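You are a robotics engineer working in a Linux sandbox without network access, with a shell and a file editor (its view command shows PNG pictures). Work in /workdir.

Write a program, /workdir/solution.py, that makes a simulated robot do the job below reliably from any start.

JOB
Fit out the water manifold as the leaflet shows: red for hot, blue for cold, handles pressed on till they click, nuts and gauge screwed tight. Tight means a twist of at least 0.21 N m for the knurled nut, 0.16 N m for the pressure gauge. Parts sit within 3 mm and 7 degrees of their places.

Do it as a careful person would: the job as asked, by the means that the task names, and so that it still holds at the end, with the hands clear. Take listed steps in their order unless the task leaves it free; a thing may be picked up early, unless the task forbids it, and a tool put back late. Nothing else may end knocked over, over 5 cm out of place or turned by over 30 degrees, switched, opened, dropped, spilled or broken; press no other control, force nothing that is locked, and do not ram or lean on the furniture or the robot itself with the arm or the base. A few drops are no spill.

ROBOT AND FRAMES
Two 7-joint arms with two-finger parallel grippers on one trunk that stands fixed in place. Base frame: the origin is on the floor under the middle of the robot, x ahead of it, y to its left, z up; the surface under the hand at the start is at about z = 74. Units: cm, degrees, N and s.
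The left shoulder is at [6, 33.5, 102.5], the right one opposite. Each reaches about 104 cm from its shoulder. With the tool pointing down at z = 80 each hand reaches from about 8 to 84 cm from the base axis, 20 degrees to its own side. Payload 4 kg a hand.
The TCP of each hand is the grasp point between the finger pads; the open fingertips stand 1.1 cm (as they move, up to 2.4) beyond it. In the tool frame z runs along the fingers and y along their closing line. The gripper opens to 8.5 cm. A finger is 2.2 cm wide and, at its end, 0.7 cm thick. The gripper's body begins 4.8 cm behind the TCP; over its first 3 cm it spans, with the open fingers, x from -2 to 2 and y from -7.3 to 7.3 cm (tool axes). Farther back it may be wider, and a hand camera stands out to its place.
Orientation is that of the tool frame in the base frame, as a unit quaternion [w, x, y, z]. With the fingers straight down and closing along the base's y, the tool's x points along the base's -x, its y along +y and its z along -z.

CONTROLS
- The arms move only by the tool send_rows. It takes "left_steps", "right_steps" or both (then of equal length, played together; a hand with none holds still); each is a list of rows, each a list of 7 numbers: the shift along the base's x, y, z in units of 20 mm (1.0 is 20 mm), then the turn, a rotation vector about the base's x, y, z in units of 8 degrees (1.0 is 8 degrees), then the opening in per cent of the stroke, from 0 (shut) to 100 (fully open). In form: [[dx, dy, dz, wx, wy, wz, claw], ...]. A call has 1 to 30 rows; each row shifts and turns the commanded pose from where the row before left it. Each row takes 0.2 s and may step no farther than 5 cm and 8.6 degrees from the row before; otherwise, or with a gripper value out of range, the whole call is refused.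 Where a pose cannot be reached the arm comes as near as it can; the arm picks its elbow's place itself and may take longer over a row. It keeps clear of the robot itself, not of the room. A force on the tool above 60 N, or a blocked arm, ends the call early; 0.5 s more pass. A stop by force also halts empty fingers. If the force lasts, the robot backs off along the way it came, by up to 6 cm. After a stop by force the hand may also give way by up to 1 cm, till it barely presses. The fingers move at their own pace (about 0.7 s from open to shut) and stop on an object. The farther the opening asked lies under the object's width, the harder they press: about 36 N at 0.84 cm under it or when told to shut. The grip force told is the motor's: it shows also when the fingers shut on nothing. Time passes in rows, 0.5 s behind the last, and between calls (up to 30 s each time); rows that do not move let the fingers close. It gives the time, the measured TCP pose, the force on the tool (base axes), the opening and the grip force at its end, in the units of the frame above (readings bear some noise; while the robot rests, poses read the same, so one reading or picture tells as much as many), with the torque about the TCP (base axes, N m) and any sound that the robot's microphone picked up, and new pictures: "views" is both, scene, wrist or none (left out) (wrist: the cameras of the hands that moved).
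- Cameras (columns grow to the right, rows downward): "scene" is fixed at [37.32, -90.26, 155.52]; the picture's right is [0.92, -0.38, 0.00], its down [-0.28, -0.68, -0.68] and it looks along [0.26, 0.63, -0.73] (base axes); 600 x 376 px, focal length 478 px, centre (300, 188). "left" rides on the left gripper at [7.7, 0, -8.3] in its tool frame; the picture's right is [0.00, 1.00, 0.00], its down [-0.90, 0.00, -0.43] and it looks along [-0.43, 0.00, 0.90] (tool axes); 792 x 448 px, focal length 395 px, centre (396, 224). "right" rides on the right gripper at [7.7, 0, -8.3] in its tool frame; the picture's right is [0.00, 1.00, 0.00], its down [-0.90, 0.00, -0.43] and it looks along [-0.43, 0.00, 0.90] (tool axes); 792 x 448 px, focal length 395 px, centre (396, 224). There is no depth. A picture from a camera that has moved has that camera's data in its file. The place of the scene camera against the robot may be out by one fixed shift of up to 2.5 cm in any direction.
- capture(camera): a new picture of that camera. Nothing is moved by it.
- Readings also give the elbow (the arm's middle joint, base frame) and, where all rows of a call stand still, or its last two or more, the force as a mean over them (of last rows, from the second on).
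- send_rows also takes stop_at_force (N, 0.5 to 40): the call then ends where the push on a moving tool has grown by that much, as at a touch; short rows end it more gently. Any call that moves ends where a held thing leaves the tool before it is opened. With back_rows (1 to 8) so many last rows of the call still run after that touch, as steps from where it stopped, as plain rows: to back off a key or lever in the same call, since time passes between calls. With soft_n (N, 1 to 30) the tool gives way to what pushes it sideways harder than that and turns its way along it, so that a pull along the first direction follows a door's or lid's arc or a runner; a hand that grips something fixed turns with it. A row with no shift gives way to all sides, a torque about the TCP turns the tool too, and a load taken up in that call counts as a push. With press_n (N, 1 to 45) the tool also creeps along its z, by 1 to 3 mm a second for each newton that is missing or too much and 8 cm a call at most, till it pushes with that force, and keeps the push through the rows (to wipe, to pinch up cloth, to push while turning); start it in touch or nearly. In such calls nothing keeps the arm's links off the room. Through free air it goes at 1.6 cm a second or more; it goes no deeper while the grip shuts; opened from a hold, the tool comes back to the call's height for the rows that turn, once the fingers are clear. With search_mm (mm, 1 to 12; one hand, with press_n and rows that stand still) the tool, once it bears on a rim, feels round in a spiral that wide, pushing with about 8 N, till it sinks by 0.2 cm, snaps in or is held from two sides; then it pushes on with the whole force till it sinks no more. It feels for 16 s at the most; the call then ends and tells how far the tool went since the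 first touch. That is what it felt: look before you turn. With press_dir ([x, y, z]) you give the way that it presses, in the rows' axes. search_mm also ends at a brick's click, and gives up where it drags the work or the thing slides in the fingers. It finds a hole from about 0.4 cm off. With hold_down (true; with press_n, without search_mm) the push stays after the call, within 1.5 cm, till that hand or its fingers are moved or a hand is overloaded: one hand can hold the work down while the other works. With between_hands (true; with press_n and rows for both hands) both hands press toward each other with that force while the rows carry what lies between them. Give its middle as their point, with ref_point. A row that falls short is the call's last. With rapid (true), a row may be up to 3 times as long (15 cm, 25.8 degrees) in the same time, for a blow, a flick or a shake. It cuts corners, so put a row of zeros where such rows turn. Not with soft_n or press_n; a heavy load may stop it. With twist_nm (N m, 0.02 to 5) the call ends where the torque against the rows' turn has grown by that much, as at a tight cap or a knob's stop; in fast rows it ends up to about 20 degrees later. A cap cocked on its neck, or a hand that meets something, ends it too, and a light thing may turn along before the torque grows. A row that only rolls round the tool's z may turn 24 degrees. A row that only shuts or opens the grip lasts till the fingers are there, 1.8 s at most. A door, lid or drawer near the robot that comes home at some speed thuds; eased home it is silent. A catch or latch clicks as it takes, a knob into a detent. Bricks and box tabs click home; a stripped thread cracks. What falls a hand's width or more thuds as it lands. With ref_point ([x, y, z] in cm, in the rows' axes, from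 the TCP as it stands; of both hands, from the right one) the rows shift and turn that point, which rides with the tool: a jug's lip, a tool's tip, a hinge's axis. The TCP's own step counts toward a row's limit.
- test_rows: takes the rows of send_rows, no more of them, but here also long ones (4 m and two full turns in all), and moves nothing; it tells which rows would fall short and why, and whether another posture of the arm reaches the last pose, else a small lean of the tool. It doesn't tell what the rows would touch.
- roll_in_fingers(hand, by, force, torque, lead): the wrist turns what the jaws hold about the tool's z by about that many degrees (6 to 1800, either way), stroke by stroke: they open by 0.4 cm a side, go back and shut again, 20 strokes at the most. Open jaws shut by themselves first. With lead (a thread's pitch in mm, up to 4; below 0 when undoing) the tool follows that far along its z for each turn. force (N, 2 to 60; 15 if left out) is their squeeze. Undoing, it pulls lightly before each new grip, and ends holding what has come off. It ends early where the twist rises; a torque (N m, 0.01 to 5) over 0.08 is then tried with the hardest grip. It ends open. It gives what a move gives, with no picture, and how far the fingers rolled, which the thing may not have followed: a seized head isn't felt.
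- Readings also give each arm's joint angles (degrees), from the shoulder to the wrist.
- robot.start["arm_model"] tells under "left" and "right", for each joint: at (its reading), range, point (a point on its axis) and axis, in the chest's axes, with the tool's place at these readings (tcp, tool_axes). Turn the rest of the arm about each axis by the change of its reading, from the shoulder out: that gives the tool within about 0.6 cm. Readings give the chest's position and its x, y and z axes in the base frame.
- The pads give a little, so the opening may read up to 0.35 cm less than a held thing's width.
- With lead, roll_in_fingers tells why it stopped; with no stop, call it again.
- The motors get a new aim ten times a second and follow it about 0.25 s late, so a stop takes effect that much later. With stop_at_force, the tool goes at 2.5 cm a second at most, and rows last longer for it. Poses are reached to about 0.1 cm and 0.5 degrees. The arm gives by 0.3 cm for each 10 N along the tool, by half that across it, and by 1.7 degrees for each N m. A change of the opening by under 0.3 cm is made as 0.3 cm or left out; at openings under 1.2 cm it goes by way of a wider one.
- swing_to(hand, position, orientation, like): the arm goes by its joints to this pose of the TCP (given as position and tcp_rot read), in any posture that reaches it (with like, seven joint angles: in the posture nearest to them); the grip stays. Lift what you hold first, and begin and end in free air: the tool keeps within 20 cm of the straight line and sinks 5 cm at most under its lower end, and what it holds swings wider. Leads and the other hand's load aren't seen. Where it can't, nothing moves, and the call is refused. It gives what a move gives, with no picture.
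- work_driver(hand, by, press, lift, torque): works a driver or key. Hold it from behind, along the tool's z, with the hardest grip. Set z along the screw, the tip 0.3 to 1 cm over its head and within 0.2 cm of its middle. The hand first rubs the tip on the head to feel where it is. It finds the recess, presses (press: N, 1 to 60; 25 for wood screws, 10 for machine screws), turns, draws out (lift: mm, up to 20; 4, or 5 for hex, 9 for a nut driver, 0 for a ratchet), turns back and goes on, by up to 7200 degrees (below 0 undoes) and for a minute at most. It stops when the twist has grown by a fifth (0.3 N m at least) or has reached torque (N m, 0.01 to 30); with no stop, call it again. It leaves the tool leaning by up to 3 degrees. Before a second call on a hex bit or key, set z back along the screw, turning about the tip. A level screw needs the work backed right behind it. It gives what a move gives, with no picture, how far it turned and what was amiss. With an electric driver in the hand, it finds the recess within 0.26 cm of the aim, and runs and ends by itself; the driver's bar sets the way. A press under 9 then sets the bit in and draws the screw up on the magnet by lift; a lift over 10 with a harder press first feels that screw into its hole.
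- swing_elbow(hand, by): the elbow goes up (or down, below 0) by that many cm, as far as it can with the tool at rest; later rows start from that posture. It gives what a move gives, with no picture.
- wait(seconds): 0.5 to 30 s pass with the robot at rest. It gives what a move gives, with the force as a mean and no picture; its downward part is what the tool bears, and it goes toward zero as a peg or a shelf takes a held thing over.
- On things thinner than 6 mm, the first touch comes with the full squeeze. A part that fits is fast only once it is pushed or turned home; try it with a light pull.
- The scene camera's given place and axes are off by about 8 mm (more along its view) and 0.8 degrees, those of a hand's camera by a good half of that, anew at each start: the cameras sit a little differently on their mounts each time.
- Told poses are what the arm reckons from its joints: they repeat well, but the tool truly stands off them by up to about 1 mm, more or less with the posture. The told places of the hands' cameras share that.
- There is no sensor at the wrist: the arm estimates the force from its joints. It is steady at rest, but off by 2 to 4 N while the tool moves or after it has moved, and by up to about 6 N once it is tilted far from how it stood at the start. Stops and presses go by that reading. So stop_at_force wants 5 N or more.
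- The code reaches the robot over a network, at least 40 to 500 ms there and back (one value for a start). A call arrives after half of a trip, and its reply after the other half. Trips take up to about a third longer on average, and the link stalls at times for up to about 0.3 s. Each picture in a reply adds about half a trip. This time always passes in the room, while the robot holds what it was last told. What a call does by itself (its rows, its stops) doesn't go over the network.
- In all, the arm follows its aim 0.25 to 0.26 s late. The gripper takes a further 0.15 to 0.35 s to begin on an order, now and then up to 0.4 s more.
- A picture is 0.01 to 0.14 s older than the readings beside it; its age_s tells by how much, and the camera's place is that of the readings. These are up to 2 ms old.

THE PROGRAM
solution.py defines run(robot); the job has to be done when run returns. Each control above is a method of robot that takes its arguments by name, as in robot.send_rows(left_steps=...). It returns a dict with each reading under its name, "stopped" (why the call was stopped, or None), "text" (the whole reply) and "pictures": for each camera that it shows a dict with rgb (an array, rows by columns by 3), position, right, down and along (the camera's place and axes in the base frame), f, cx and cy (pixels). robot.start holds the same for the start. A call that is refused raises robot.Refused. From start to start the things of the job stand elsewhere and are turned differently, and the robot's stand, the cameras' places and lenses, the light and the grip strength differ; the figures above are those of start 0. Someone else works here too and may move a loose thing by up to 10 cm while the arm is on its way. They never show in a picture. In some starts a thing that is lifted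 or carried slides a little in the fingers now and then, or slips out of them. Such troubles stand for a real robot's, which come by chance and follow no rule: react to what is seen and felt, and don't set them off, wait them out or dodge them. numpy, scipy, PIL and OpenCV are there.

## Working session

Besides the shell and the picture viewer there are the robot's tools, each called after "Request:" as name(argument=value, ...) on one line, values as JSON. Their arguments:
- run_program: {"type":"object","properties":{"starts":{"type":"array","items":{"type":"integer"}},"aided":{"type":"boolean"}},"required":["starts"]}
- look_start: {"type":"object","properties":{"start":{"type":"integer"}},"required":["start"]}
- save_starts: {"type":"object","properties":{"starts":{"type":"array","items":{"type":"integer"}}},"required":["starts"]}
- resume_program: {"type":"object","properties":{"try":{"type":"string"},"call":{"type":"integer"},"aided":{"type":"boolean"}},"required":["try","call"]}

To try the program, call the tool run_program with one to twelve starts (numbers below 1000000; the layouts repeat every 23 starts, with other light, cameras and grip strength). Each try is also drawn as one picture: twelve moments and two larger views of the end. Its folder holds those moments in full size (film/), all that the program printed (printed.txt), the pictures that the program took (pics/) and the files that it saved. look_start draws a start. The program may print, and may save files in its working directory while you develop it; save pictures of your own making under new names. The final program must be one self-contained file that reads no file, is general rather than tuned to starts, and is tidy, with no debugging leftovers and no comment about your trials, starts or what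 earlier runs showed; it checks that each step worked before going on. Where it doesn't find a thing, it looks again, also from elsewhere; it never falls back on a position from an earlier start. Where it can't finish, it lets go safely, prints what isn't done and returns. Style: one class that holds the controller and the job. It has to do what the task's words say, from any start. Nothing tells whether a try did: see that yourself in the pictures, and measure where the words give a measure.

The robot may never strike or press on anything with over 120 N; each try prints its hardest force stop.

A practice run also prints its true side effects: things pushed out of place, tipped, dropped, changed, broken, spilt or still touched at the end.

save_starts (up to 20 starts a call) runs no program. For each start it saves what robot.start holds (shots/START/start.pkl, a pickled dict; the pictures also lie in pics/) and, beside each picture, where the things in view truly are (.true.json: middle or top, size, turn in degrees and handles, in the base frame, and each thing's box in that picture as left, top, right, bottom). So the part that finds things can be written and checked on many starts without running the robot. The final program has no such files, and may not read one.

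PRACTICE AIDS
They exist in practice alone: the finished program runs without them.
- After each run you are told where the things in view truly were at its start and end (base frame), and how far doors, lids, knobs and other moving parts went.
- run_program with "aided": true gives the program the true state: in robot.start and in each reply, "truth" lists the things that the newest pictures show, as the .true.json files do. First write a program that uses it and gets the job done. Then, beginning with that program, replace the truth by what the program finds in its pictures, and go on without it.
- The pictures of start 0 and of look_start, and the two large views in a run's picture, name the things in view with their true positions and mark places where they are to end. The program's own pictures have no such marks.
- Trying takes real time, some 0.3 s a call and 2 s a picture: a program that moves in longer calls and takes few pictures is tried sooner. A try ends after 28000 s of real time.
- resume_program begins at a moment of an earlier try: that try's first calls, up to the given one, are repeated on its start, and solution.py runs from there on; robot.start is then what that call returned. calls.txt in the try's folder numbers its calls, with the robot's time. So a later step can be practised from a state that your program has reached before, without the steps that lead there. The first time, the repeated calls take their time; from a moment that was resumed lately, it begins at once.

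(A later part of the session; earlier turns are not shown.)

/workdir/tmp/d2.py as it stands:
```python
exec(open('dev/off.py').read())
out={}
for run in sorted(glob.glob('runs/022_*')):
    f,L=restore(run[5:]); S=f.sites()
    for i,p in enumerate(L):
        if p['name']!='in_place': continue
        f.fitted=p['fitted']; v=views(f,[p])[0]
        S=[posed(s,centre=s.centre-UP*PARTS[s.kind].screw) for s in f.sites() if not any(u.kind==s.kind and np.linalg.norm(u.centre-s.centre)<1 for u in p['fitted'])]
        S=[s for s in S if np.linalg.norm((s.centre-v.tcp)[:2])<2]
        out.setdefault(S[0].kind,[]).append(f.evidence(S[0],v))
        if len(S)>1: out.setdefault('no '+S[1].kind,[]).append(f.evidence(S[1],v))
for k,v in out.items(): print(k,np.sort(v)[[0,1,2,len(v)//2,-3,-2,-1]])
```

View /tmp/ev1.png

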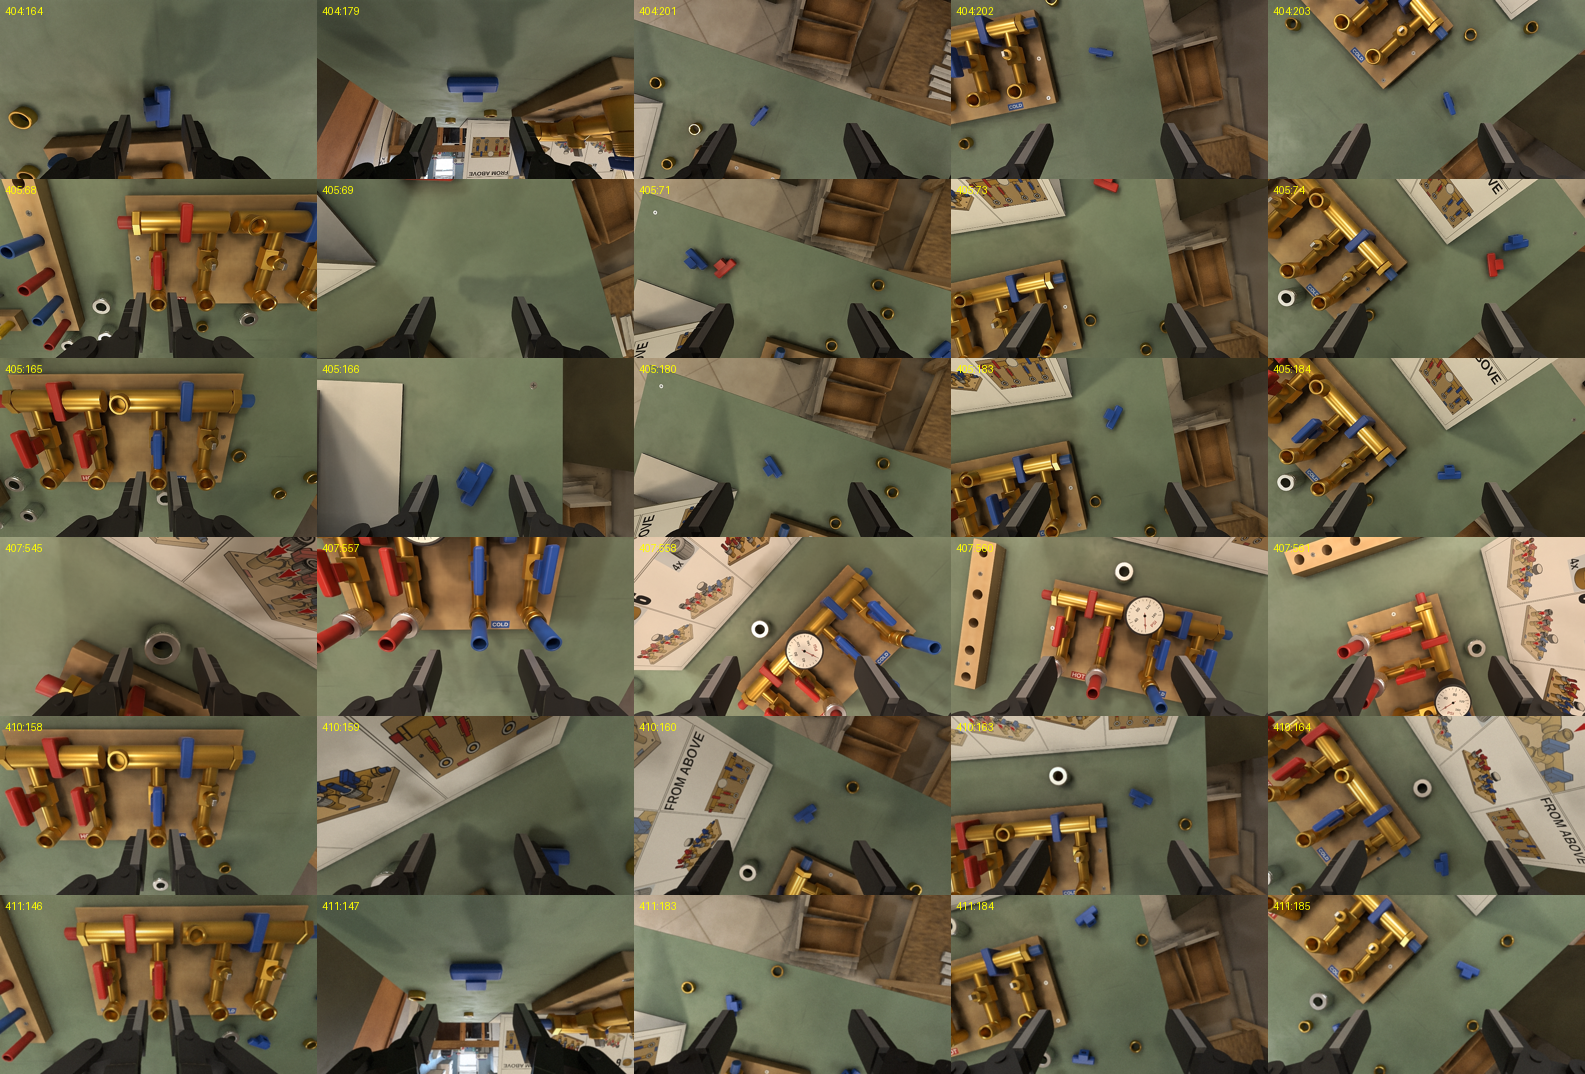

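View /tmp/ev2.png

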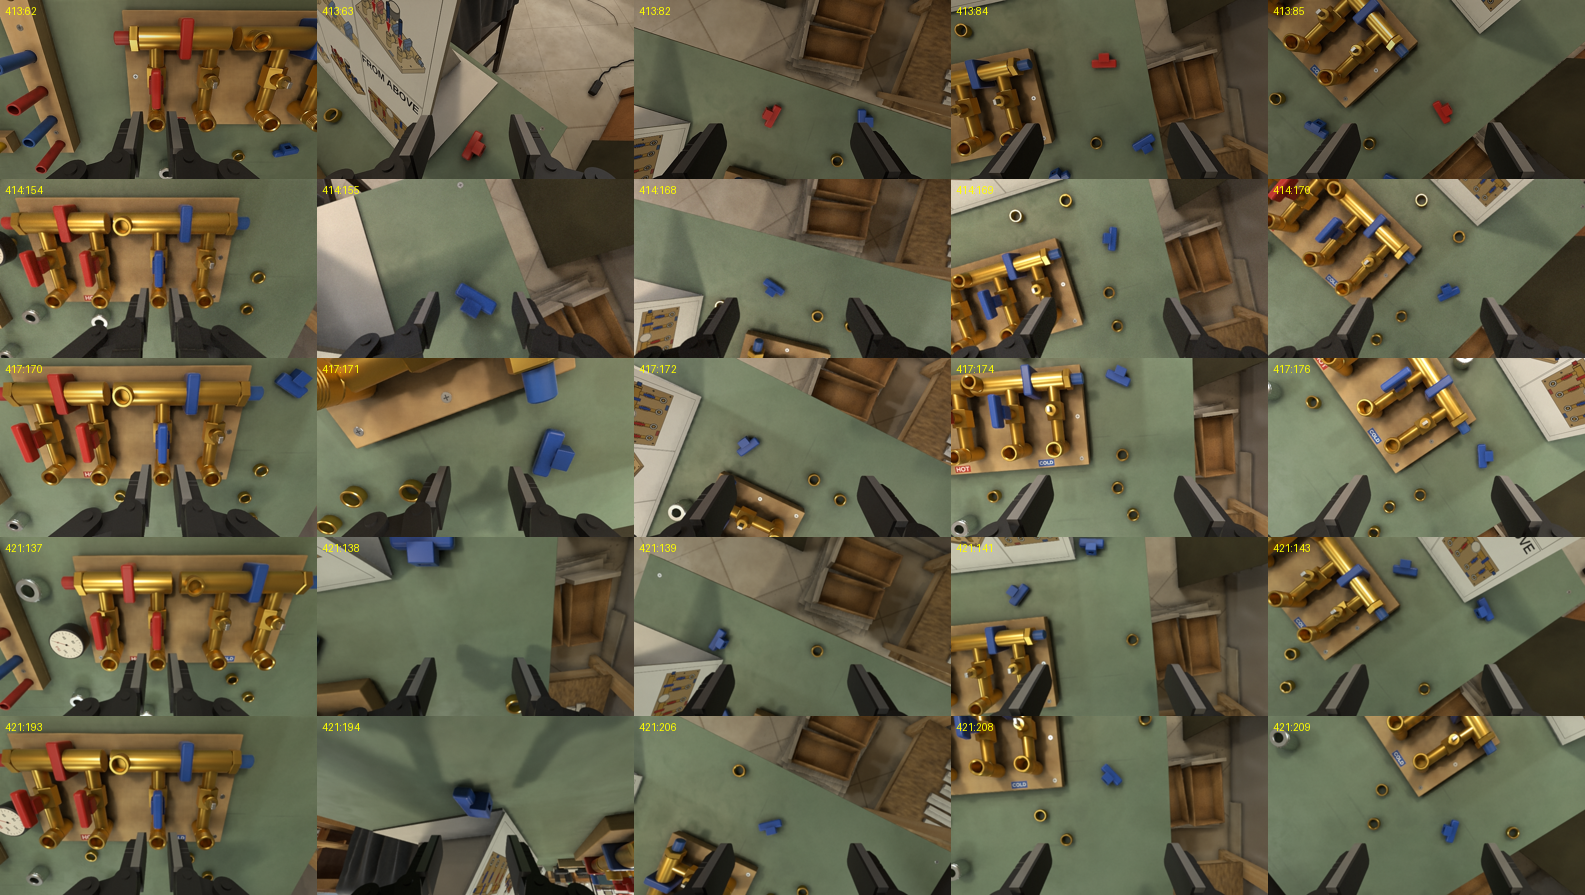

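```bash
cd /workdir; cat dev/main.py dev/d2.py > solution.py; cat dev/calls.py; cat dev/ev.py | head -40
```

```text
import sys; sys.path.insert(0,'dev')
from show import *
from scipy.spatial.transform import Rotation
np.set_printoptions(suppress=True,precision=2,linewidth=200)
C=pickle.load(open(f'{path(sys.argv[1])}/calls.pkl','rb'))
base={'name','tag','kw','time','right_position','right_tcp_rot','right_force','right_ft_torque','right_grip_width','right_finger_force','right_joint angles','right_elbow','truth','stopped'}
for i in eval(sys.argv[2]):
    c=C[i]
    if 'right_position' not in c: print(i,c['name']); continue
    A=Rotation.from_quat(np.roll(c['right_tcp_rot'],-1)).as_matrix()
    kw={k:v for k,v in c['kw'].items() if k not in('views','hand','press_dir')}
    print(i,c['tag'],c['name'] if c['name']!='send_rows' else '',*[f'{k[:9]}={v}' for k,v in kw.items()],f"t{c['time']:.0f}",np.array(c['right_position']),f"y{np.degrees(np.arctan2(A[1,1],A[0,1]))-90:.0f} p{np.degrees(np.arctan2(-A[2,0],-A[2,2])):.1f} w{c['right_grip_width']}",'F',np.round(c['right_force']),
      ('J',np.round(c['right_joint angles']).astype(int).tolist()) if len(sys.argv)>3 else '',(c['stopped'] or '')[:110],{k[:60]:str(v)[:200] for k,v in c.items() if k not in base} or '')
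import sys,glob,re
for d in sorted(glob.glob(f'runs/{sys.argv[1]}_start*'),key=lambda d:int(d.split('start')[1])):
    N=open(d+'/notes.txt').read().split('\n'); out=[]; plan=''
    for l in N:
        head=l.split(']')[0][1:]; v=head.split()[-1] if head else ''; rest=l.split('] ',1)[-1]
        if rest.startswith('next_plan'):
            plan=rest.split('=> ')[-1].split(' | ')[0]
            if plan=='None': out.append(f"{v} NOPLAN {re.match(r'next_plan .(\w+)',rest)[1]}")
        elif 'RAISED' in l: out.append(f"{v} c{head.split()[0]} {rest.split()[0]} {l.split('RAISED')[1][14:75]}")
        elif re.match(r'(pick|put_on|screw|in_place)\b.*=> (False|None|np.False_)',rest): out.append(f"{v} c{head.split()[0]} {rest.split()[0]}F "+(re.sub(r'\s+',' ',plan)[:75] if not rest.startswith('screw') else ''))
        elif 'Traceback' in l or 'Error' in l and not l.startswith('['): out.append(l)
    print(d.split('start')[1]+':',' ; '.join(out))
```

Request:
run_program(starts=[400,404,407,411,412], aided=true)

```text
start 400: the program ran to its end; ended at 1690 s after 733 calls; force stops 0; side effects: none; picture: runs/038_start400/film.png
truly, at the start (base frame, cm): red pipe middle [55.5, 3.7, 78.1], turned -90.0 degrees; ferrule middle [61.5, -50.2, 74.5], turned 43.0 degrees; red pipe middle [65.5, 3.7, 78.1], turned -90.0 degrees; ferrule middle [46.0, -35.9, 74.5], turned 7.0 degrees; blue pipe middle [70.5, 3.7, 78.1], turned -90.0 degrees; ferrule middle [79.9, -13.3, 74.5], turned -170.0 degrees; blue pipe middle [60.5, 3.7, 78.1], turned -90.0 degrees; ferrule middle [52.6, -24.7, 74.5], turned 156.0 degrees; knurled nut middle [41.2, -7.8, 75.2], turned 55.0 degrees; red valve handle middle [56.2, -17.4, 74.8], turned 64.0 degrees; knurled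 nut middle [49.3, 3.2, 75.2], turned -23.0 degrees; red valve handle middle [63.8, -44.6, 74.8], turned -19.0 degrees; knurled nut middle [67.9, 10.7, 75.2], turned -118.0 degrees; blue valve handle middle [80.5, -29.8, 74.8], turned -38.0 degrees; knurled nut middle [79.1, -4.7, 75.2], turned 99.0 degrees; blue valve handle middle [50.3, -33.3, 74.8], turned 168.0 degrees
truly, at the end (base frame, cm): red pipe middle [62.5, -12.7, 82.2], turned -135.0 degrees; red pipe middle [62.5, -19.3, 82.2], turned -90.0 degrees; blue pipe middle [62.5, -34.3, 82.2], turned -104.0 degrees; blue pipe middle [62.5, -27.7, 82.2], turned -90.0 degrees; knurled nut middle [62.5, -12.7, 80.7], turned 83.0 degrees; red valve handle middle [68.3, -19.3, 81.3], turned -90.0 degrees; knurled nut middle [62.5, -19.3, 80.7], turned -46.0 degrees; red valve handle middle [68.3, -12.7, 81.3], turned -90.0 degrees; knurled nut middle [62.5, -27.7, 80.7], turned 165.0 degrees; blue valve handle middle [68.3, -34.3, 81.3], turned 90.0 degrees; knurled nut middle [62.5, -34.3, 80.7], turned 83.0 degrees; blue valve handle middle [68.3, -27.7, 81.3], turned -90.0 degrees; pressure gauge middle [73.0, -23.5, 81.7], turned 15.0 degrees; manifold leaflet middle [94.8, -23.6, 87.3], turned -92.0 degrees; leg socket middle [55.5, 65.8, 75.8], turned -90.0 degrees; leg socket middle [55.5, 74.6, 75.8], turned -90.0 degrees

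start 404: the program ran to its end; ended at 1632 s after 654 calls; force stops 0; side effects: none; picture: runs/038_start404/film.png
truly, at the start (base frame, cm): red pipe middle [50.5, 8.7, 78.1], turned -90.0 degrees; ferrule middle [49.6, -13.8, 74.5], turned 163.0 degrees; red pipe middle [60.5, 8.7, 78.1], turned -90.0 degrees; ferrule middle [72.6, -36.6, 74.5], turned -156.0 degrees; blue pipe middle [65.5, 8.7, 78.1], turned -90.0 degrees; ferrule middle [81.8, -43.0, 74.5], turned -63.0 degrees; blue pipe middle [55.5, 8.7, 78.1], turned -90.0 degrees; ferrule middle [75.9, -28.1, 74.5], turned -7.0 degrees; knurled nut middle [43.8, 10.1, 75.2], turned 31.0 degrees; red valve handle middle [47.5, -37.0, 74.8], turned 79.0 degrees; knurled nut middle [48.3, -4.7, 75.2], turned 141.0 degrees; red valve handle middle [71.3, -42.3, 74.8], turned 59.0 degrees; knurled nut middle [75.0, -1.3, 75.2], turned -31.0 degrees; blue valve handle middle [47.6, -22.1, 74.8], turned 37.0 degrees; knurled nut middle [76.2, 7.0, 75.2], turned 177.0 degrees; blue valve handle middle [58.7, -37.0, 74.8], turned 176.0 degrees
truly, at the end (base frame, cm): red pipe middle [57.5, -14.3, 82.2], turned -26.0 degrees; ferrule middle [57.6, -14.3, 81.0], turned -152.0 degrees; red pipe middle [57.5, -7.7, 82.2], turned 179.0 degrees; ferrule middle [57.6, -7.7, 81.0], turned -142.0 degrees; blue pipe middle [57.5, -29.3, 82.2], turned -120.0 degrees; ferrule middle [57.6, -29.3, 81.0], turned -153.0 degrees; blue pipe middle [57.5, -22.7, 82.2], turned -74.0 degrees; ferrule middle [57.6, -22.7, 81.0], turned -53.0 degrees; knurled nut middle [57.5, -7.7, 80.7], turned 59.0 degrees; red valve handle middle [63.3, -7.7, 81.3], turned -90.0 degrees; knurled nut middle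 [57.5, -14.3, 80.7], turned 109.0 degrees; red valve handle middle [63.3, -14.3, 81.3], turned -90.0 degrees; knurled nut middle [57.5, -22.7, 80.7], turned -99.0 degrees; blue valve handle middle [63.3, -22.7, 81.3], turned -90.0 degrees; knurled nut middle [57.5, -29.3, 80.7], turned -171.0 degrees; blue valve handle middle [63.3, -29.3, 81.3], turned -90.0 degrees

start 407: the program ran to its end; ended at 1523 s after 648 calls; force stops 0; side effects: none; picture: runs/038_start407/film.png
truly, at the start (base frame, cm): red pipe middle [50.5, 3.7, 78.1], turned -90.0 degrees; ferrule middle [76.3, -35.7, 74.5], turned 67.0 degrees; red pipe middle [60.5, 3.7, 78.1], turned -90.0 degrees; ferrule middle [41.3, -21.7, 74.5], turned -18.0 degrees; blue pipe middle [65.5, 3.7, 78.1], turned -90.0 degrees; ferrule middle [40.6, -31.7, 74.5], turned -162.0 degrees; blue pipe middle [55.5, 3.7, 78.1], turned -90.0 degrees; ferrule middle [36.6, -36.3, 74.5], turned -131.0 degrees; knurled nut middle [75.1, -15.7, 75.2], turned -3.0 degrees; red valve handle middle [54.1, -40.3, 74.8], turned -159.0 degrees; knurled nut middle [48.6, -24.5, 75.2], turned -134.0 degrees; red valve handle middle [75.7, -44.1, 74.8], turned -100.0 degrees; knurled nut middle [85.8, 5.7, 75.2], turned -50.0 degrees; blue valve handle middle [48.2, -31.2, 74.8], turned 160.0 degrees; knurled nut middle [33.1, -3.3, 75.2], turned 51.0 degrees; blue valve handle middle [60.8, -49.3, 74.8], turned 13.0 degrees
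truly, at the end (base frame, cm): red pipe middle [57.5, -12.7, 82.2], turned -136.0 degrees; red pipe middle [57.5, -19.3, 82.2], turned -90.0 degrees; blue pipe middle [57.5, -34.3, 82.2], turned -91.0 degrees; blue pipe middle [57.5, -27.7, 82.2], turned -90.0 degrees; knurled nut middle [57.5, -27.7, 80.7], turned 2.0 degrees; red valve handle middle [63.3, -19.3, 81.3], turned -90.0 degrees; knurled nut middle [57.5, -19.3, 80.7], turned -162.0 degrees; red valve handle middle [63.3, -12.7, 81.3], turned 90.0 degrees; knurled nut middle [57.5, -34.3, 80.7], turned -40.0 degrees; blue valve handle middle [63.3, -34.3, 81.3], turned -90.0 degrees; knurled nut middle [57.5, -12.7, 80.7], turned 79.0 degrees; blue valve handle middle [63.3, -27.7, 81.3], turned -90.0 degrees; pressure gauge middle [68.0, -23.5, 81.7], turned -30.0 degrees; leg socket middle [50.5, 65.8, 75.8], turned -90.0 degrees; manifold leaflet middle [90.0, -24.5, 87.3], turned -91.0 degrees; leg socket middle [50.5, 74.6, 75.8], turned -90.0 degrees

start 411: the program ran to its end; ended at 1597 s after 680 calls; force stops 0; side effects: none; picture: runs/038_start411/film.png
truly, at the start (base frame, cm): red pipe middle [50.5, 3.7, 78.1], turned -90.0 degrees; ferrule middle [65.2, -56.2, 74.5], turned 9.0 degrees; red pipe middle [60.5, 3.7, 78.1], turned -90.0 degrees; ferrule middle [42.6, -33.3, 74.5], turned 104.0 degrees; blue pipe middle [65.5, 3.7, 78.1], turned -90.0 degrees; ferrule middle [80.7, -49.2, 74.5], turned -98.0 degrees; blue pipe middle [55.5, 3.7, 78.1], turned -90.0 degrees; ferrule middle [45.9, -49.7, 74.5], turned 91.0 degrees; knurled nut middle [38.8, 3.2, 75.2], turned -66.0 degrees; red valve handle middle [51.5, -17.2, 74.8], turned -151.0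 degrees; knurled nut middle [49.0, -32.5, 75.2], turned -81.0 degrees; red valve handle middle [73.3, -41.3, 74.8], turned -149.0 degrees; knurled nut middle [67.5, 10.0, 75.2], turned -107.0 degrees; blue valve handle middle [57.4, -48.8, 74.8], turned -177.0 degrees; knurled nut middle [76.5, -24.2, 75.2], turned -98.0 degrees; blue valve handle middle [46.6, -39.4, 74.8], turned 157.0 degrees
truly, at the end (base frame, cm): red pipe middle [57.5, -12.7, 82.2], turned -135.0 degrees; red pipe middle [57.5, -19.3, 82.2], turned -90.0 degrees; blue pipe middle [57.5, -34.3, 82.2], turned -90.0 degrees; ferrule middle [57.5, -34.4, 81.0], turned -84.0 degrees; blue pipe middle [57.5, -27.7, 82.2], turned -89.0 degrees; knurled nut middle [57.5, -34.3, 80.7], turned -111.0 degrees; red valve handle middle [63.3, -19.3, 81.3], turned 90.0 degrees; knurled nut middle [57.5, -12.7, 80.7], turned -113.0 degrees; red valve handle middle [63.3, -12.7, 81.3], turned -90.0 degrees; knurled nut middle [57.5, -27.7, 80.7], turned 160.0 degrees; blue valve handle middle [63.3, -34.3, 81.3], turned -90.0 degrees; knurled nut middle [57.5, -19.3, 80.7], turned -97.0 degrees; blue valve handle middle [63.3, -27.7, 81.3], turned -90.0 degrees; pressure gauge middle [68.0, -23.5, 81.7], turned -84.0 degrees; manifold leaflet middle [89.6, -21.0, 87.3], turned -90.0 degrees; locking pin middle [49.5, 28.4, 76.7], turned -90.0 degrees

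start 412: the program ran to its end; ended at 1497 s after 618 calls; force stops 0; side effects: none; picture: runs/038_start412/film.png
truly, at the start (base frame, cm): red pipe middle [50.5, 13.7, 78.1], turned -90.0 degrees; ferrule middle [46.1, -21.9, 74.5], turned 102.0 degrees; red pipe middle [60.5, 13.7, 78.1], turned -90.0 degrees; ferrule middle [59.5, -34.7, 74.5], turned -147.0 degrees; blue pipe middle [65.5, 13.7, 78.1], turned -90.0 degrees; ferrule middle [50.5, -39.0, 74.5], turned 5.0 degrees; blue pipe middle [55.5, 13.7, 78.1], turned -90.0 degrees; ferrule middle [75.8, -26.6, 74.5], turned -110.0 degrees; knurled nut middle [46.7, -3.1, 75.2], turned 33.0 degrees; red valve handle middle [30.3, -25.5, 74.8], turned 122.0 degrees; knurled nut middle [46.7, 4.0, 75.2], turned -179.0 degrees; red valve handle middle [66.2, -39.2, 74.8], turned -39.0 degrees; knurled nut middle [75.3, -2.3, 75.2], turned -149.0 degrees; blue valve handle middle [39.5, -32.7, 74.8], turned 93.0 degrees; knurled nut middle [74.6, -11.1, 75.2], turned 58.0 degrees; blue valve handle middle [56.6, -40.8, 74.8], turned -78.0 degrees
truly, at the end (base frame, cm): red pipe middle [57.5, -2.7, 82.2], turned -142.0 degrees; ferrule middle [57.6, -24.3, 81.0], turned 143.0 degrees; red pipe middle [57.5, -9.3, 82.2], turned -105.0 degrees; ferrule middle [57.4, -2.7, 81.0], turned -150.0 degrees; blue pipe middle [57.5, -24.3, 82.2], turned -118.0 degrees; blue pipe middle [57.5, -17.7, 82.2], turned -90.0 degrees; ferrule middle [57.6, -17.7, 81.0], turned -156.0 degrees; knurled nut middle [57.5, -9.3, 80.7], turned 16.0 degrees; red valve handle middle [63.3, -2.7, 81.3], turned -91.0 degrees; knurled nut middle [57.5, -2.7, 80.7], turned -166.0 degrees; red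 valve handle middle [63.3, -9.3, 81.3], turned -90.0 degrees; knurled nut middle [57.5, -24.3, 80.7], turned -143.0 degrees; blue valve handle middle [63.3, -24.3, 81.3], turned -90.0 degrees; knurled nut middle [57.5, -17.7, 80.7], turned 14.0 degrees; blue valve handle middle [63.3, -17.7, 81.3], turned -90.0 degrees; pressure gauge middle [68.0, -13.5, 81.7], turned 8.0 degrees
```

```bash
cd /workdir; cp dev/main.py solution.py; python3 dev/ev.py 038; for s in 400 407; do echo == $s; grep -n -A14 "RAISED" runs/038_start$s/notes.txt | cut -c1-230 | head -44; done
```

```text
400: v14 c35 set_down 'the part slipped out of the fingers') ; v31 c208 set_down 'the part slipped out of the fingers') ; v35 c232 set_down 'out of reach') ; v59 c465 put_on 'the part slipped out of the fingers') ; v60 c469 in_placeF <fit ferrule[ 79.99 -13.3 74.5 ] l0 s0.87 hold[180. -16.] sk0 -> [ 62.6 -34
404: v18 c82 put_on 'the part slipped out of the fingers') ; v37 c279 put_on 'the part slipped out of the fingers')
407: 
411: v30 c92 pickF <stand handle[ 45.77 -18.07 74.79] l103 s0.89 hold[60. 45.] sk0 -> [45.4 -8 ; v37 c145 set_down 'out of reach') ; v37 c152 set_down 'out of reach') ; v37 c152 put_back 'out of reach')
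412: v48 c340 pickF <fit ferrule[ 45.94 -21.96 74.5 ] l0 s0.88 hold[195. 0.] sk0 -> [ 57.4 -17.
== 400
9:[35 t106 v14] set_down (([ 73.53 -49.42  76.27],240.00,-58.10)) RAISED RuntimeError('the part slipped out of the fingers')
10-[37 t109 v14] recover (the part slipped out of the fingers) => None | tcp [ 73.24 -49.36  83.55] w 3.81
11-[43 t128 v17] look_around ([ 73.27 -49.44  77.53]) => (gauge[ 85.09 -32.34  76.3 ] l0 s0.14,none) | tcp [ 72.07 -44.83  93.57] w 8.48
12-[43 t128 v17] next_plan (handle[ 68.34 -12.68  81.3 ] l0) => <lay handle[ 74.17 -45.76  74.79] l103 s0.89 hold[229.   0.] sk0 -> [ 52.8 -48.3  76.3][200.   0.]> | tcp [ 72.07 -44.83  93.57] w 8.48
13-[51 t143 v18] pick  => True | tcp [ 74.54 -45.3   76.36] w 4.4
14-[56 t151 v18] set_down  => None | tcp [ 52.9  -48.21  76.21] w 5.59
15-[56 t151 v18] next_plan (handle[ 68.34 -12.68  81.3 ] l0) => <stand handle[ 52.36 -48.42  74.79] l103 s0.88 hold[200.  45.] sk0 -> [ 69.5 -49.2  76.3][240. -58.]> | tcp [ 52.9  -48.21  76.21] w 5.59
16-[64 t164 v19] pick  => True | tcp [ 53.68 -47.91  76.43] w 4.4
17-[69 t174 v19] set_down  => None | tcp [ 69.56 -49.23  76.17] w 5.59
18-[69 t174 v19] next_plan (handle[ 68.34 -12.68  81.3 ] l0) => <fit handle[ 70.55 -47.63  75.25] l0 s0.88 hold[150.   0.] sk0 -> [ 68.3 -12.7  83.8][180.   0.]> | tcp [ 69.56 -49.23  76.17] w 5.59
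19-[79 t193 v20] pick  => True | tcp [ 70.44 -47.6   77.83] w 1.0
20-[88 t213 v20] press (35) => None | tcp [ 68.28 -12.76  83.96] w 1.0
21-[90 t216 v20] press (45) => None | tcp [ 68.26 -12.73  83.78] w 1.0
22-[90 t216 v20] put_on  => True | tcp [ 68.26 -12.73  83.78] w 1.0
23-[93 t220 v21] in_place (handle[ 68.34 -12.68  81.3 ] l0) => True | tcp [ 68.38 -12.66  89.84] w 1.68
--
57:[208 t435 v31] set_down (([ 73.52 -49.44  76.25],240.00,-58.41)) RAISED RuntimeError('the part slipped out of the fingers')
58-[210 t438 v31] recover (the part slipped out of the fingers) => None | tcp [ 68.42 -47.34  84.83] w 3.88
59-[213 t446 v34] look_around ([ 68.4  -47.27  78.79]) => (none,none) | tcp [ 67.2  -42.71  93.48] w 8.52
60-[213 t446 v34] next_plan (handle[ 68.34 -34.28  81.3 ] l0) => <stand handle[ 72.34 -46.69  74.79] l103 s0.90 hold[-0. 45.] sk0 -> [ 74.  -46.7  76.3][240. -58.]> | tcp [ 67.2  -42.71  93.48] w 8.52
61-[222 t466 v35] pick  => True | tcp [ 70.96 -46.7   76.53] w 4.4
62:[232 t490 v35] set_down (([ 74.03 -46.68  76.27],240.00,-58.00)) RAISED RuntimeError('out of reach')
63-[239 t500 v35] set_down  => None | tcp [ 69.6  -47.84  77.38] w 5.59
64-[239 t500 v35] put_back () => None | tcp [ 69.6  -47.84  77.38] w 5.59
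65-[239 t500 v35] recover (out of reach) => None | tcp [ 69.6  -47.84  77.38] w 5.59
66-[245 t524 v38] look_around ([ 64.35 -44.47  94.32]) => (ferrule[ 61.77 -58.69  74.5 ] l0 s0.41,none) | tcp [ 62.94 -39.99  93.55] w 8.48
67-[245 t524 v38] next_plan (handle[ 68.34 -34.28  81.3 ] l0) => <lay handle[ 72.26 -46.93  74.79] l103 s0.89 hold[110.   0.] sk0 -> [ 52.2 -48.8  76.5][100.   0.]> | tcp [ 62.94 -39.99  93.55] w 8.48
68-[253 t539 v39] pick  => True | tcp [ 72.16 -46.85  76.49] w 2.69
69-[258 t546 v39] set_down  => None | tcp [ 52.17 -48.79  76.43] w 3.88
70-[258 t546 v39] next_plan (handle[ 68.34 -34.28  81.3 ] l0) => <stand handle[ 52.26 -48.85  74.79] l103 s0.89 hold[190.  45.] sk0 -> [ 73.5 -49.4  76.3][240. -58.]> | tcp [ 52.17 -48.79  76.43] w 3.88
71-[266 t563 v40] pick  => True | tcp [ 53.68 -48.59  76.43] w 4.4
72-[271 t574 v40] set_down  => None | tcp [ 73.54 -49.44  76.11] w 5.59
73-[271 t574 v40] next_plan (handle[ 68.34 -34.28  81.3 ] l0) => <fit handle[ 74.49 -47.79  75.26] l1 s0.89 hold[150.   0.] sk0 -> [ 68.4 -34.3  83.8][180.   0.]> | tcp [ 73.54 -49.44  76.11] w 5.59
74-[281 t593 v41] pick  => True | tcp [ 74.53 -47.71  77.76] w 1.0
75-[290 t622 v41] press (35) => None | tcp [ 68.2  -34.39  83.92] w 1.0
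76-[292 t626 v41] press (45) => None | tcp [ 68.23 -34.36  83.78] w 1.0
--
133:[465 t974 v59] put_on (ferrule[ 62.52 -34.28  81.  ] l0,([ 62.58 -34.28  83.22],179.99,-16.00)) RAISED RuntimeError('the part slipped out of the fingers')
134-[467 t977 v59] recover (the part slipped out of the fingers) => None | tcp [ 79.62 -13.66  84.49] w 0.59
135-[469 t981 v60] in_place (ferrule[ 62.52 -34.28  81.  ] l0) => False | tcp [ 62.52 -34.3   89.49] w 5.97
136-[472 t989 v63] look_around ([ 79.59 -13.66  78.5 ]) => (ferrule[76.58  2.   74.5 ] l0 s0.33) | tcp [ 76.4  -10.23  93.56] w 8.48
137-[472 t989 v63] next_plan (ferrule[ 62.52 -34.28  81.  ] l0) => <fit ferrule[ 79.9  -13.24  74.5 ] l0 s0.76 hold[210. -16.] sk0 -> [ 62.6 -34.3  83.2][180. -16.]> | tcp [ 76.4  -10.23  93.56] w 8.48
138-[477 t997 v64] pick  => True | tcp [ 80.02 -13.33  76.73] w 2.16
139-[481 t1007 v64] put_on  => True | tcp [ 62.59 -34.3   83.23] w 2.16
== 407
```

```bash
cd /workdir; grep -n -B3 -A12 "out of reach" runs/038_start411/notes.txt | cut -c1-220 | head -30; sed -n 1,12p dev/show.py | cut -c1-200; python3 dev/calls.py 038_start411 "range(133,160)" J | cut -c1-250; sed -n 128,147p solution.py; sed -n 358,494p solution.py
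```

```text
36-[131 t319 v36] install (handle[ 63.2  -19.43  81.3 ] l0) => True | tcp [ 63.26 -19.51  89.8 ] w 1.68
37-[131 t319 v36] next_plan (handle[ 63.19 -27.83  81.3 ] l0) => <stand handle[ 57.27 -48.93  74.79] l103 s0.85 hold[ 3. 45.] sk0 -> [ 71.  -52.9  76.3][240. -58.]> | tcp [ 63.26 -19.51  89.8 ] w 1.68
38-[138 t335 v37] pick  => True | tcp [ 55.85 -49.05  76.52] w 4.4
39:[145 t354 v37] set_down (([ 71.03 -52.93  76.27],240.00,-58.00)) RAISED RuntimeError('out of reach')
40:[152 t362 v37] set_down (([ 70.7  -51.14  77.61],200.00,-24.04),3) RAISED RuntimeError('out of reach')
41:[152 t362 v37] put_back () RAISED RuntimeError('out of reach')
42-[157 t369 v37] set_down  => None | tcp [ 69.56 -49.15  77.29] w 5.6
43-[157 t369 v37] put_back () => None | tcp [ 69.56 -49.15  77.29] w 5.6
44:[157 t369 v37] recover (out of reach) => None | tcp [ 69.56 -49.15  77.29] w 5.6
45-[164 t393 v40] look_around ([ 64.64 -49.78  92.82]) => (nut[ 80.76 -40.54  75.58] l90 s0.44,nut[ 79.82 -28.71  75.58] l90 s0.33,none) | tcp [ 63.64 -45.16  93.71] w 8.48
46-[164 t393 v40] next_plan (handle[ 63.19 -27.83  81.3 ] l0) => <lay handle[ 46.42 -39.45  74.79] l103 s0.88 hold[157.   0.] sk0 -> [ 53.9 -46.5  76.3][160.   0.]> | tcp [ 63.64 -45.16  93.71] w 8.48
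47-[172 t410 v41] pick  => True | tcp [ 45.83 -39.13  76.26] w 4.4
48-[177 t418 v41] set_down  => None | tcp [ 53.9  -46.57  76.27] w 5.6
49-[177 t418 v41] next_plan (handle[ 63.19 -27.83  81.3 ] l0) => <stand handle[ 54.49 -46.78  74.8 ] l104 s0.86 hold[340.  45.] sk0 -> [ 62.4 -48.4  76.2][260. -59.]> | tcp [ 53.9  -46.57  76.27] w 5.6
50-[184 t437 v42] pick  => True | tcp [ 53.12 -46.32  76.45] w 4.4
51-[190 t451 v42] set_down  => None | tcp [ 62.43 -48.46  76.35] w 5.6
52-[190 t451 v42] next_plan (handle[ 63.19 -27.83  81.3 ] l0) => <fit handle[ 62.76 -46.55  75.25] l0 s0.86 hold[170.   0.] sk0 -> [ 63.2 -27.8  83.8][180.  -0.]> | tcp [ 62.43 -48.46  76.35] w 5.6
53-[200 t475 v43] pick  => True | tcp [ 62.7  -46.38  77.78] w 0.99
54-[206 t484 v43] press (35) => None | tcp [ 63.15 -27.81  83.74] w 0.99
55-[206 t484 v43] put_on  => True | tcp [ 63.15 -27.81  83.74] w 0.99
56-[209 t488 v44] in_place (handle[ 63.19 -27.83  81.3 ] l0) => True | tcp [ 63.15 -27.87  89.79] w 1.68
import sys,pickle,cv2,numpy as np
import glob
def path(run): return (glob.glob(f'runs/{run}')+glob.glob(f'runs/*_start{run}'))[-1] if '_' in str(run) else sorted(glob.glob(f'runs/*_start{run}'))[-1]
class Lazy(dict):
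    def __missing__(s,k):
        if k=='rgb': return cv2.imdecode(s['jpg'],1)
        raise KeyError(k)
def load(run): return [Lazy(p) for p in pickle.load(open(f'{path(run)}/log.pkl','rb'))]
def mont(ims,cols,out='tmp/v.png',scale=1):
    h=max(i.shape[0] for i in ims); w=max(i.shape[1] for i in ims)
    ims=[cv2.copyMakeBorder(i,0,h-i.shape[0],0,w-i.shape[1],0) for i in ims]
    while len(ims)%cols: ims.append(np.zeros_like(ims[0]))
133 pick  right_ste=6 stop_at_f=10 t330 [ 55.82 -48.98  76.76] y3 p45.0 w5.96 F [-0. -1.  0.] ('J', [-30, 49, 1, 129, -144, 44, -2])  {"right joints allow a turn about the tool's z of": '[210.0, -260.0]'}
134 pick  right_ste=3 t331 [ 55.8  -49.01  76.52] y2 p45.0 w5.96 F [-1. -1. -0.] ('J', [-30, 49, 2, 129, -145, 45, -2])  {'right_mean force': '[-1.13, -0.96, 0.01]', "right joints allow a turn about the tool's z of": '[210.0, -260.0]'}
135 pick  right_ste=3 t332 [ 55.87 -48.96  76.4 ] y3 p45.0 w5.96 F [-1. -1.  1.] ('J', [-30, 50, 1, 129, -144, 44, -2])  {'right_mean force': '[-0.77, -0.76, 0.99]', "right joints allow a turn about the tool's z of": '[210.0, -260.0]'}
136 pick  right_ste=3 t333 [ 55.88 -49.07  76.52] y3 p45.0 w5.96 F [-1. -0.  0.] ('J', [-30, 49, 1, 129, -144, 44, -2])  {'right_mean force': '[-0.8, -0.25, 0.35]', "right joints allow a turn about the tool's z of": '[210.0, -260.0]'}
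137 pick  right_ste=1 t335 [ 55.85 -49.05  76.52] y3 p45.1 w4.4 F [-1. -0.  2.] ('J', [-31, 50, 1, 129, -144, 44, -2])  {'right_mean force': '[-0.74, -0.19, 0.99]', "right joints allow a turn about the tool's z of": '[210.0, -260.0]'}
138 set_down  right_ste=1 t336 [ 55.82 -49.03  77.61] y3 p44.9 w4.4 F [-0. -0. -1.] ('J', [-31, 48, 1, 129, -143, 43, -4])  {"right joints allow a turn about the tool's z of": '[210.0, -260.0]'}
139 set_down  right_ste=30 t343 [ 71.05 -52.98  78.86] y-233 p-9.4 w4.4 F [ 1.  0. -0.] ('J', [-36, 75, -67, 57, -107, -77, 110])  {"right joints allow a turn about the tool's z of": '[310.0, -60.0]'}
140 set_down  right_ste=30 t349 [ 71.05 -52.91  78.23] y-161 p-40.6 w4.4 F [ 0.  0. -2.] ('J', [-65, 90, -86, 87, -87, -45, 175])  {'right hand out of reach, approached as far as the arm can': 'row 28 (row 28: joint 7 at its end (1 is at the shoulder
141 set_down  right_ste=9 t350 [ 71.03 -52.93  83.09] y-161 p-40.6 w4.4 F [ 1. -2. -2.] ('J', [-64, 90, -94, 87, -87, -54, 176])  {'right hand out of reach, approached as far as the arm can': 'row 3 (row 3: joint 7 at its end (1 is at the shoulder); 
142 set_down  right_ste=4 t352 [ 67.06 -50.94  89.59] y-161 p-28.3 w4.4 F [ 2. -1. -1.] ('J', [-60, 78, -96, 84, -99, -69, 173])  {"right joints allow a turn about the tool's z of": '[360.0, 0.0]'}
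143 set_down  right_ste=3 t353 [ 63.74 -49.33  95.01] y-161 p-20.0 w4.4 F [ 2.  1. -1.] ('J', [-57, 69, -97, 81, -107, -80, 172])  {"right joints allow a turn about the tool's z of": '[360.0, 0.0]'}
144 set_down  right_ste=10 t354 [ 64.64 -49.78  92.82] y-156 p-24.4 w4.4 F [-0.  2.  0.] ('J', [-54, 88, -120, 83, -86, -96, 176])  {'right hand out of reach, approached as far as the arm can': 'row 2 (row 2: joint 7 at its end (1 is at the shoulder)
145 recover  right_ste=3 t355 [ 64.51 -49.97  95.79] y-157 p-24.2 w4.4 F [-1. -0.  0.] ('J', [-52, 87, -126, 80, -85, -102, 175])  {'right hand out of reach, approached as far as the arm can': 'row 2 (row 2: joint 7 at its end (1 is at the shoulder);
146 recover  right_ste=2 t356 [ 64.44 -50.08  97.19] y-157 p-24.0 w4.4 F [ 0. -1.  1.] ('J', [-52, 86, -126, 79, -85, -103, 176])  {'right hand out of reach, approached as far as the arm can': 'row 1 (row 1: joint 7 at its end (1 is at the shoulder);
147 set_down swing_elbow by=30 t357 [ 64.44 -50.03  97.22] y-157 p-24.2 w4.4 F [-0. -1.  1.] ('J', [-54, 83, -121, 79, -90, -98, 176])  {'right hand out of reach, approached as far as the arm can': 'row 1'}
148 set_down  right_ste=7 t358 [ 66.89 -50.67  89.6 ] y-159 p-24.3 w4.4 F [-1. -1.  0.] ('J', [-54, 89, -115, 80, -85, -91, 175])  {'right hand out of reach, approached as far as the arm can': 'row 3 (row 3: joint 7 at its end (1 is at the shoulder);
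149 set_down  right_ste=5 t359 [ 66.74 -50.85  92.75] y-159 p-24.2 w4.4 F [ 0. -2. -2.] ('J', [-54, 83, -113, 79, -90, -89, 175])  {'right hand out of reach, approached as far as the arm can': 'row 2 (row 2: joint 7 at its end (1 is at the shoulder);
150 set_down  right_ste=3 t361 [ 63.53 -49.24  97.71] y-160 p-16.8 w4.4 F [ 1.  1. -2.] ('J', [-52, 76, -112, 74, -97, -98, 173])  {"right joints allow a turn about the tool's z of": '[360.0, 0.0]'}
151 set_down  right_ste=7 t362 [ 68.63 -50.52  83.81] y-160 p-22.1 w4.4 F [ 0. -0. -1.] ('J', [-53, 87, -102, 78, -88, -80, 175])  {'right hand out of reach, approached as far as the arm can': 'row 4 (row 4: joint 7 at its end (1 is at the shoulder);
152 set_down swing_elbow by=30 t363 [ 68.61 -50.56  83.81] y-160 p-22.0 w4.4 F [ 0.  1. -0.] ('J', [-54, 86, -101, 78, -89, -79, 175])  {'right hand out of reach, approached as far as the arm can': 'row 1'}
153 set_down  right_ste=4 t365 [ 69.59 -49.08  78.65] y-160 p-22.0 w4.4 F [ 2. -0. -1.] ('J', [-52, 90, -97, 79, -86, -75, 173])  {'right_mean force': '[1.4, -0.15, -0.93]', "right joints allow a turn about the tool's z of": '[350.0, 0.0]'}
154 set_down  right_ste=2 stop_at_f=8 t366 [ 69.44 -49.14  77.9 ] y-160 p-22.2 w4.4 F [-0. -1.  0.] ('J', [-53, 91, -96, 80, -85, -74, 173])  {"right joints allow a turn about the tool's z of": '[350.0, 0.0]'}
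155 set_down  right_ste=6 stop_at_f=6 t368 [ 69.56 -49.16  77.52] y-160 p-22.4 w4.4 F [-0. -1.  5.] ('J', [-53, 91, -96, 79, -85, -74, 173])  {"right joints allow a turn about the tool's z of": '[350.0, 0.0]'}
156 set_down  right_ste=1 t369 [ 69.56 -49.15  77.29] y-160 p-22.4 w5.6 F [ 1. -1.  2.] ('J', [-53, 91, -96, 80, -85, -73, 173])  {'right_mean force': '[0.58, -1.2, 2.9]', "right joints allow a turn about the tool's z of": '[350.0, 0.0]'}
157 look_around  right_ste=2 t370 [ 69.51 -49.14  80.1 ] y-160 p-22.4 w5.6 F [ 2.  0. -2.] ('J', [-52, 89, -98, 79, -87, -76, 173])  {"right joints allow a turn about the tool's z of": '[350.0, 0.0]'}
158 look_around  right_ste=8 t371 [ 69.56 -49.07  92.49] y-160 p-22.1 w5.6 F [-1.  1. -0.] ('J', [-48, 83, -112, 72, -88, -91, 175])  {'right hand out of reach, approached as far as the arm can': 'row 6 (row 6: joint 7 at its end (1 is at the shoulde
159 look_around  right_ste=3 t372 [ 65.8  -47.8   97.56] y-160 p-15.5 w5.6 F [ 1. -0. -0.] ('J', [-46, 76, -113, 70, -93, -101, 173])  {"right joints allow a turn about the tool's z of": '[360.0, 0.0]'}
            (3.5, 8, -4.5, 4.5, -18, -13.5)]
    return surface_points(pads, 0.45), np.vstack([surface_points(links, 1.0), surface_points(body, 1.5),
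                                                  surface_points([(-4.8, 4.8, -4.8, 4.8, -37, -18)], 3.0)])


def posture(place, yaw, pitch, longest=72.6):
    """With the elbow up: the yaw as the wrist has to count it, and how strained the arm is (inf: no way)."""
    axes = tool_axes(yaw, pitch)
    span = place - WRIST_TO_TCP * axes[:, 2] - SHOULDER
    length, bearing = np.linalg.norm(span), azimuth(span)
    if not 27 < length < longest or abs(bearing) > 80:
        return yaw, np.inf
    droop = np.arccos((length ** 2 + FOREARM ** 2 - UPPER_ARM ** 2) / (2 * length * FOREARM))
    forearm = turn("z", bearing) @ turn("y", np.degrees(droop - np.arcsin(span[2] / length)))[:, 0]
    x, y, z = forearm @ axes
    bend, roll = np.degrees(np.arccos(np.clip(z, -1, 1))), np.degrees(np.arctan2(y, x))
    strain = max(0, length - 69) / 3 + max(0, bend - 95) / 15 + max(0, 30 - bend) / 10 + (roll / 120) ** 4
    yaw = 180 + bearing + roll + wrap(yaw - 180 - bearing - roll)
    return yaw, strain if 14 < bend < 114 and abs(roll) < 158 else np.inf

    def rows_along(self, path, stride=4.5, sweep=8.0):
        """Rows that lead from where the tool stands through a list of (place, yaw, pitch)."""
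        rows, place, axes, yaw, pitch = [], self.tcp, self.axes, self.yaw, self.pitch
        for goal, goal_yaw, goal_pitch in path:
            count = int(max(np.linalg.norm(goal - place) / stride,
                            np.hypot(goal_yaw - yaw, goal_pitch - pitch) / (0.9 * sweep))) + 1
            shift = (goal - place) / count
            for share in np.arange(1, count + 1) / count:
                following = tool_axes(yaw + share * (goal_yaw - yaw), pitch + share * (goal_pitch - pitch))
                swing = Rotation.from_matrix(following @ axes.T).as_rotvec(degrees=True)
                pieces = int(np.linalg.norm(swing) / sweep) + 1
                rows += [[*(shift / pieces / 2).tolist(), *(swing / pieces / 8).tolist(), self.claw]] * pieces
                axes = following
            place, yaw, pitch = goal, goal_yaw, goal_pitch
        return rows

    def still(self, count):
        return [[0.0] * 6 + [self.claw]] * count

    def play(self, rows, views="none", **options):
        """Sends rows; returns why they were stopped, or None."""
        for first in range(0, len(rows), 30):
            self.reading = self.robot.send_rows(right_steps=rows[first:first + 30],
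                                                views=views if first + 30 >= len(rows) else "none", **options)
            self.heard += str(self.reading.get("heard", ""))
            if self.held and ("left the tool" in str(self.reading["stopped"]) or self.width < 0.4):
                self.held = None
                raise RuntimeError("the part slipped out of the fingers")
            if any("out of reach" in key for key in self.reading):
                return "out of reach"
            if self.reading["stopped"]:
                return self.reading["stopped"]
        return None

    def move(self, path, stride=4.5, **options):
        """A move through free air; raises if it doesn't get through."""
        stopped = self.play(self.rows_along(path, stride), **options)
        if stopped:
            raise RuntimeError(stopped)

    def settle_at(self, pose, tolerance=0.05):
        """Comes to rest exactly at a pose nearby."""
        for _ in range(3):
            stopped = self.play(self.rows_along([pose], 2.5) + self.still(2))
            if stopped:
                raise RuntimeError(stopped)
            if np.linalg.norm(self.tcp - pose[0]) < tolerance:
                break

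    def lower(self, pose, force, stride=0.3):
        """Goes down to a pose; returns whether it touched something on the way."""
        stopped = self.play(self.rows_along([pose], stride), stop_at_force=force)
        if stopped == "out of reach":
            raise RuntimeError(stopped)
        return bool(stopped)

    def press(self, force, **options):
        """Pushes straight down, then eases off."""
        self.play(self.still(6), press_n=force, press_dir=[0, 0, -1], **options)
        self.play(self.still(4), press_n=4, press_dir=[0, 0, -1])

    def rise_to(self, height):
        """Goes straight up, as far as the arm can."""
        if self.tcp[2] < height:
            self.play(self.rows_along([(np.r_[self.tcp[:2], height], self.yaw, self.pitch)], 2.5))

    def set_opening(self, width):
        self.claw = float(np.clip(width / 0.0852, 0, 100))
        self.play(self.still(1))

    def route(self, goal, width=None):
        """A path from here to just over a goal that keeps the hand and its load over everything."""
        points = np.vstack(hand_points(round(self.width, 1), round(self.width if width is None else width, 1)))
        if self.held:
            points = np.vstack([points[::2], corners(self.held)])
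        heights = widened(self.heights(), 1.0)
        start = self.pose
        middle = (start[0] + goal[0]) / 2 - SHOULDER
        middle[:2] *= np.clip(np.linalg.norm(middle[:2]), 42, 52) / np.linalg.norm(middle[:2])
        middle += SHOULDER
        best = (np.inf, None)
        for detour, vias in enumerate(([], [(goal[0], *start[1:])], [(start[0], *goal[1:])],
                                       [(middle, *start[1:]), (middle, *goal[1:])],
                                       [(middle, start[1], 0.0), (middle, goal[1], 0.0)])):
            stations = np.array([np.r_[place, yaw, pitch] for place, yaw, pitch in (start, *vias, goal)])
            steps = np.diff(stations, axis=0)
            ends = np.r_[0, np.cumsum(np.hypot(np.linalg.norm(steps[:, :2], axis=1),
                                               np.linalg.norm(steps[:, 3:], axis=1) / 3) + 0.01)]
            along = np.union1d(np.arange(0, ends[-1], 1.0), ends)
            poses = np.stack([np.interp(along, ends, column) for column in stations.T], 1)
            for pose in poses:
                spread = points @ tool_axes(*pose[3:]).T
                pose[2] = (heights[cell_of(pose[:3] + spread)] - spread[:, 2]).max() + 1.2
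            poses[0, 2], poses[-1, 2] = max(poses[0, 2], start[0][2]), max(poses[-1, 2], goal[0][2])
            kept = upper_hull(along, poses[:, 2])
            poses[:, 2] = np.interp(along, along[kept], poses[kept, 2])
            strains = [posture(pose[:3], *pose[3:], longest=73.4)[1] for pose in poses[::2]]
            cost = 100 * np.isinf(strains).sum() + detour + poses[:, 2].max() / 4
            if cost < best[0]:
                kept = np.union1d(kept, np.searchsorted(along, ends))
                best = (cost, [(pose[:3], *pose[3:]) for pose in poses[kept]])
            if best[0] < detour + 1 + (TABLE + 16) / 4:
                break
        return best[1]

    def travel(self, goal, width=None, **options):
        """Rises, then goes to just over a goal, with the fingers opening to a width on the way."""
        for afresh in (False, True):
            path = self.route(goal, width)
            if path[0][0][2] > self.tcp[2] + 0.3:
                self.rise_to(path[0][0][2])
            joints = self.reading["right_joint angles"]
            twisted = not self.held and (joints[5] < 0 or abs(joints[4]) > 100)
            if afresh or twisted or self.shoulder_flipped or self.tcp[2] < path[0][0][2] - 0.5:
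                self.take_easy_posture()
                path = self.route(goal, width)
            elif abs(joints[2]) > 25:
                self.reading = self.robot.swing_elbow(hand="right", by=30)
            if width is not None:
                self.claw = float(np.clip(width / 0.0852, 0, 100))
            stopped = self.play(self.rows_along(path[1:]) + self.still(2), **options)
            if stopped != "out of reach" and (stopped or self.held or not self.shoulder_flipped):
                break
        if stopped:
            raise RuntimeError(stopped)

    def take_easy_posture(self):
        """Rises high and, if there is a way, swings the arm to where its elbow is up and its wrist is not twisted."""
        self.rise_to(TABLE + 26)
        for _ in range(6):
            if self.tcp[2] < TABLE + 20:
                nearer = self.tcp + 0.15 * (HOME - self.tcp) + 3 * UP
                self.play(self.rows_along([(nearer, self.yaw, 0.7 * self.pitch)], 2.5))
        with suppress(self.robot.Refused):
            self.reading = self.robot.swing_to(hand="right", position=HOME.tolist(),
                                               orientation=quaternion(tool_axes(180, 0)), like=EASY_POSTURE)
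```

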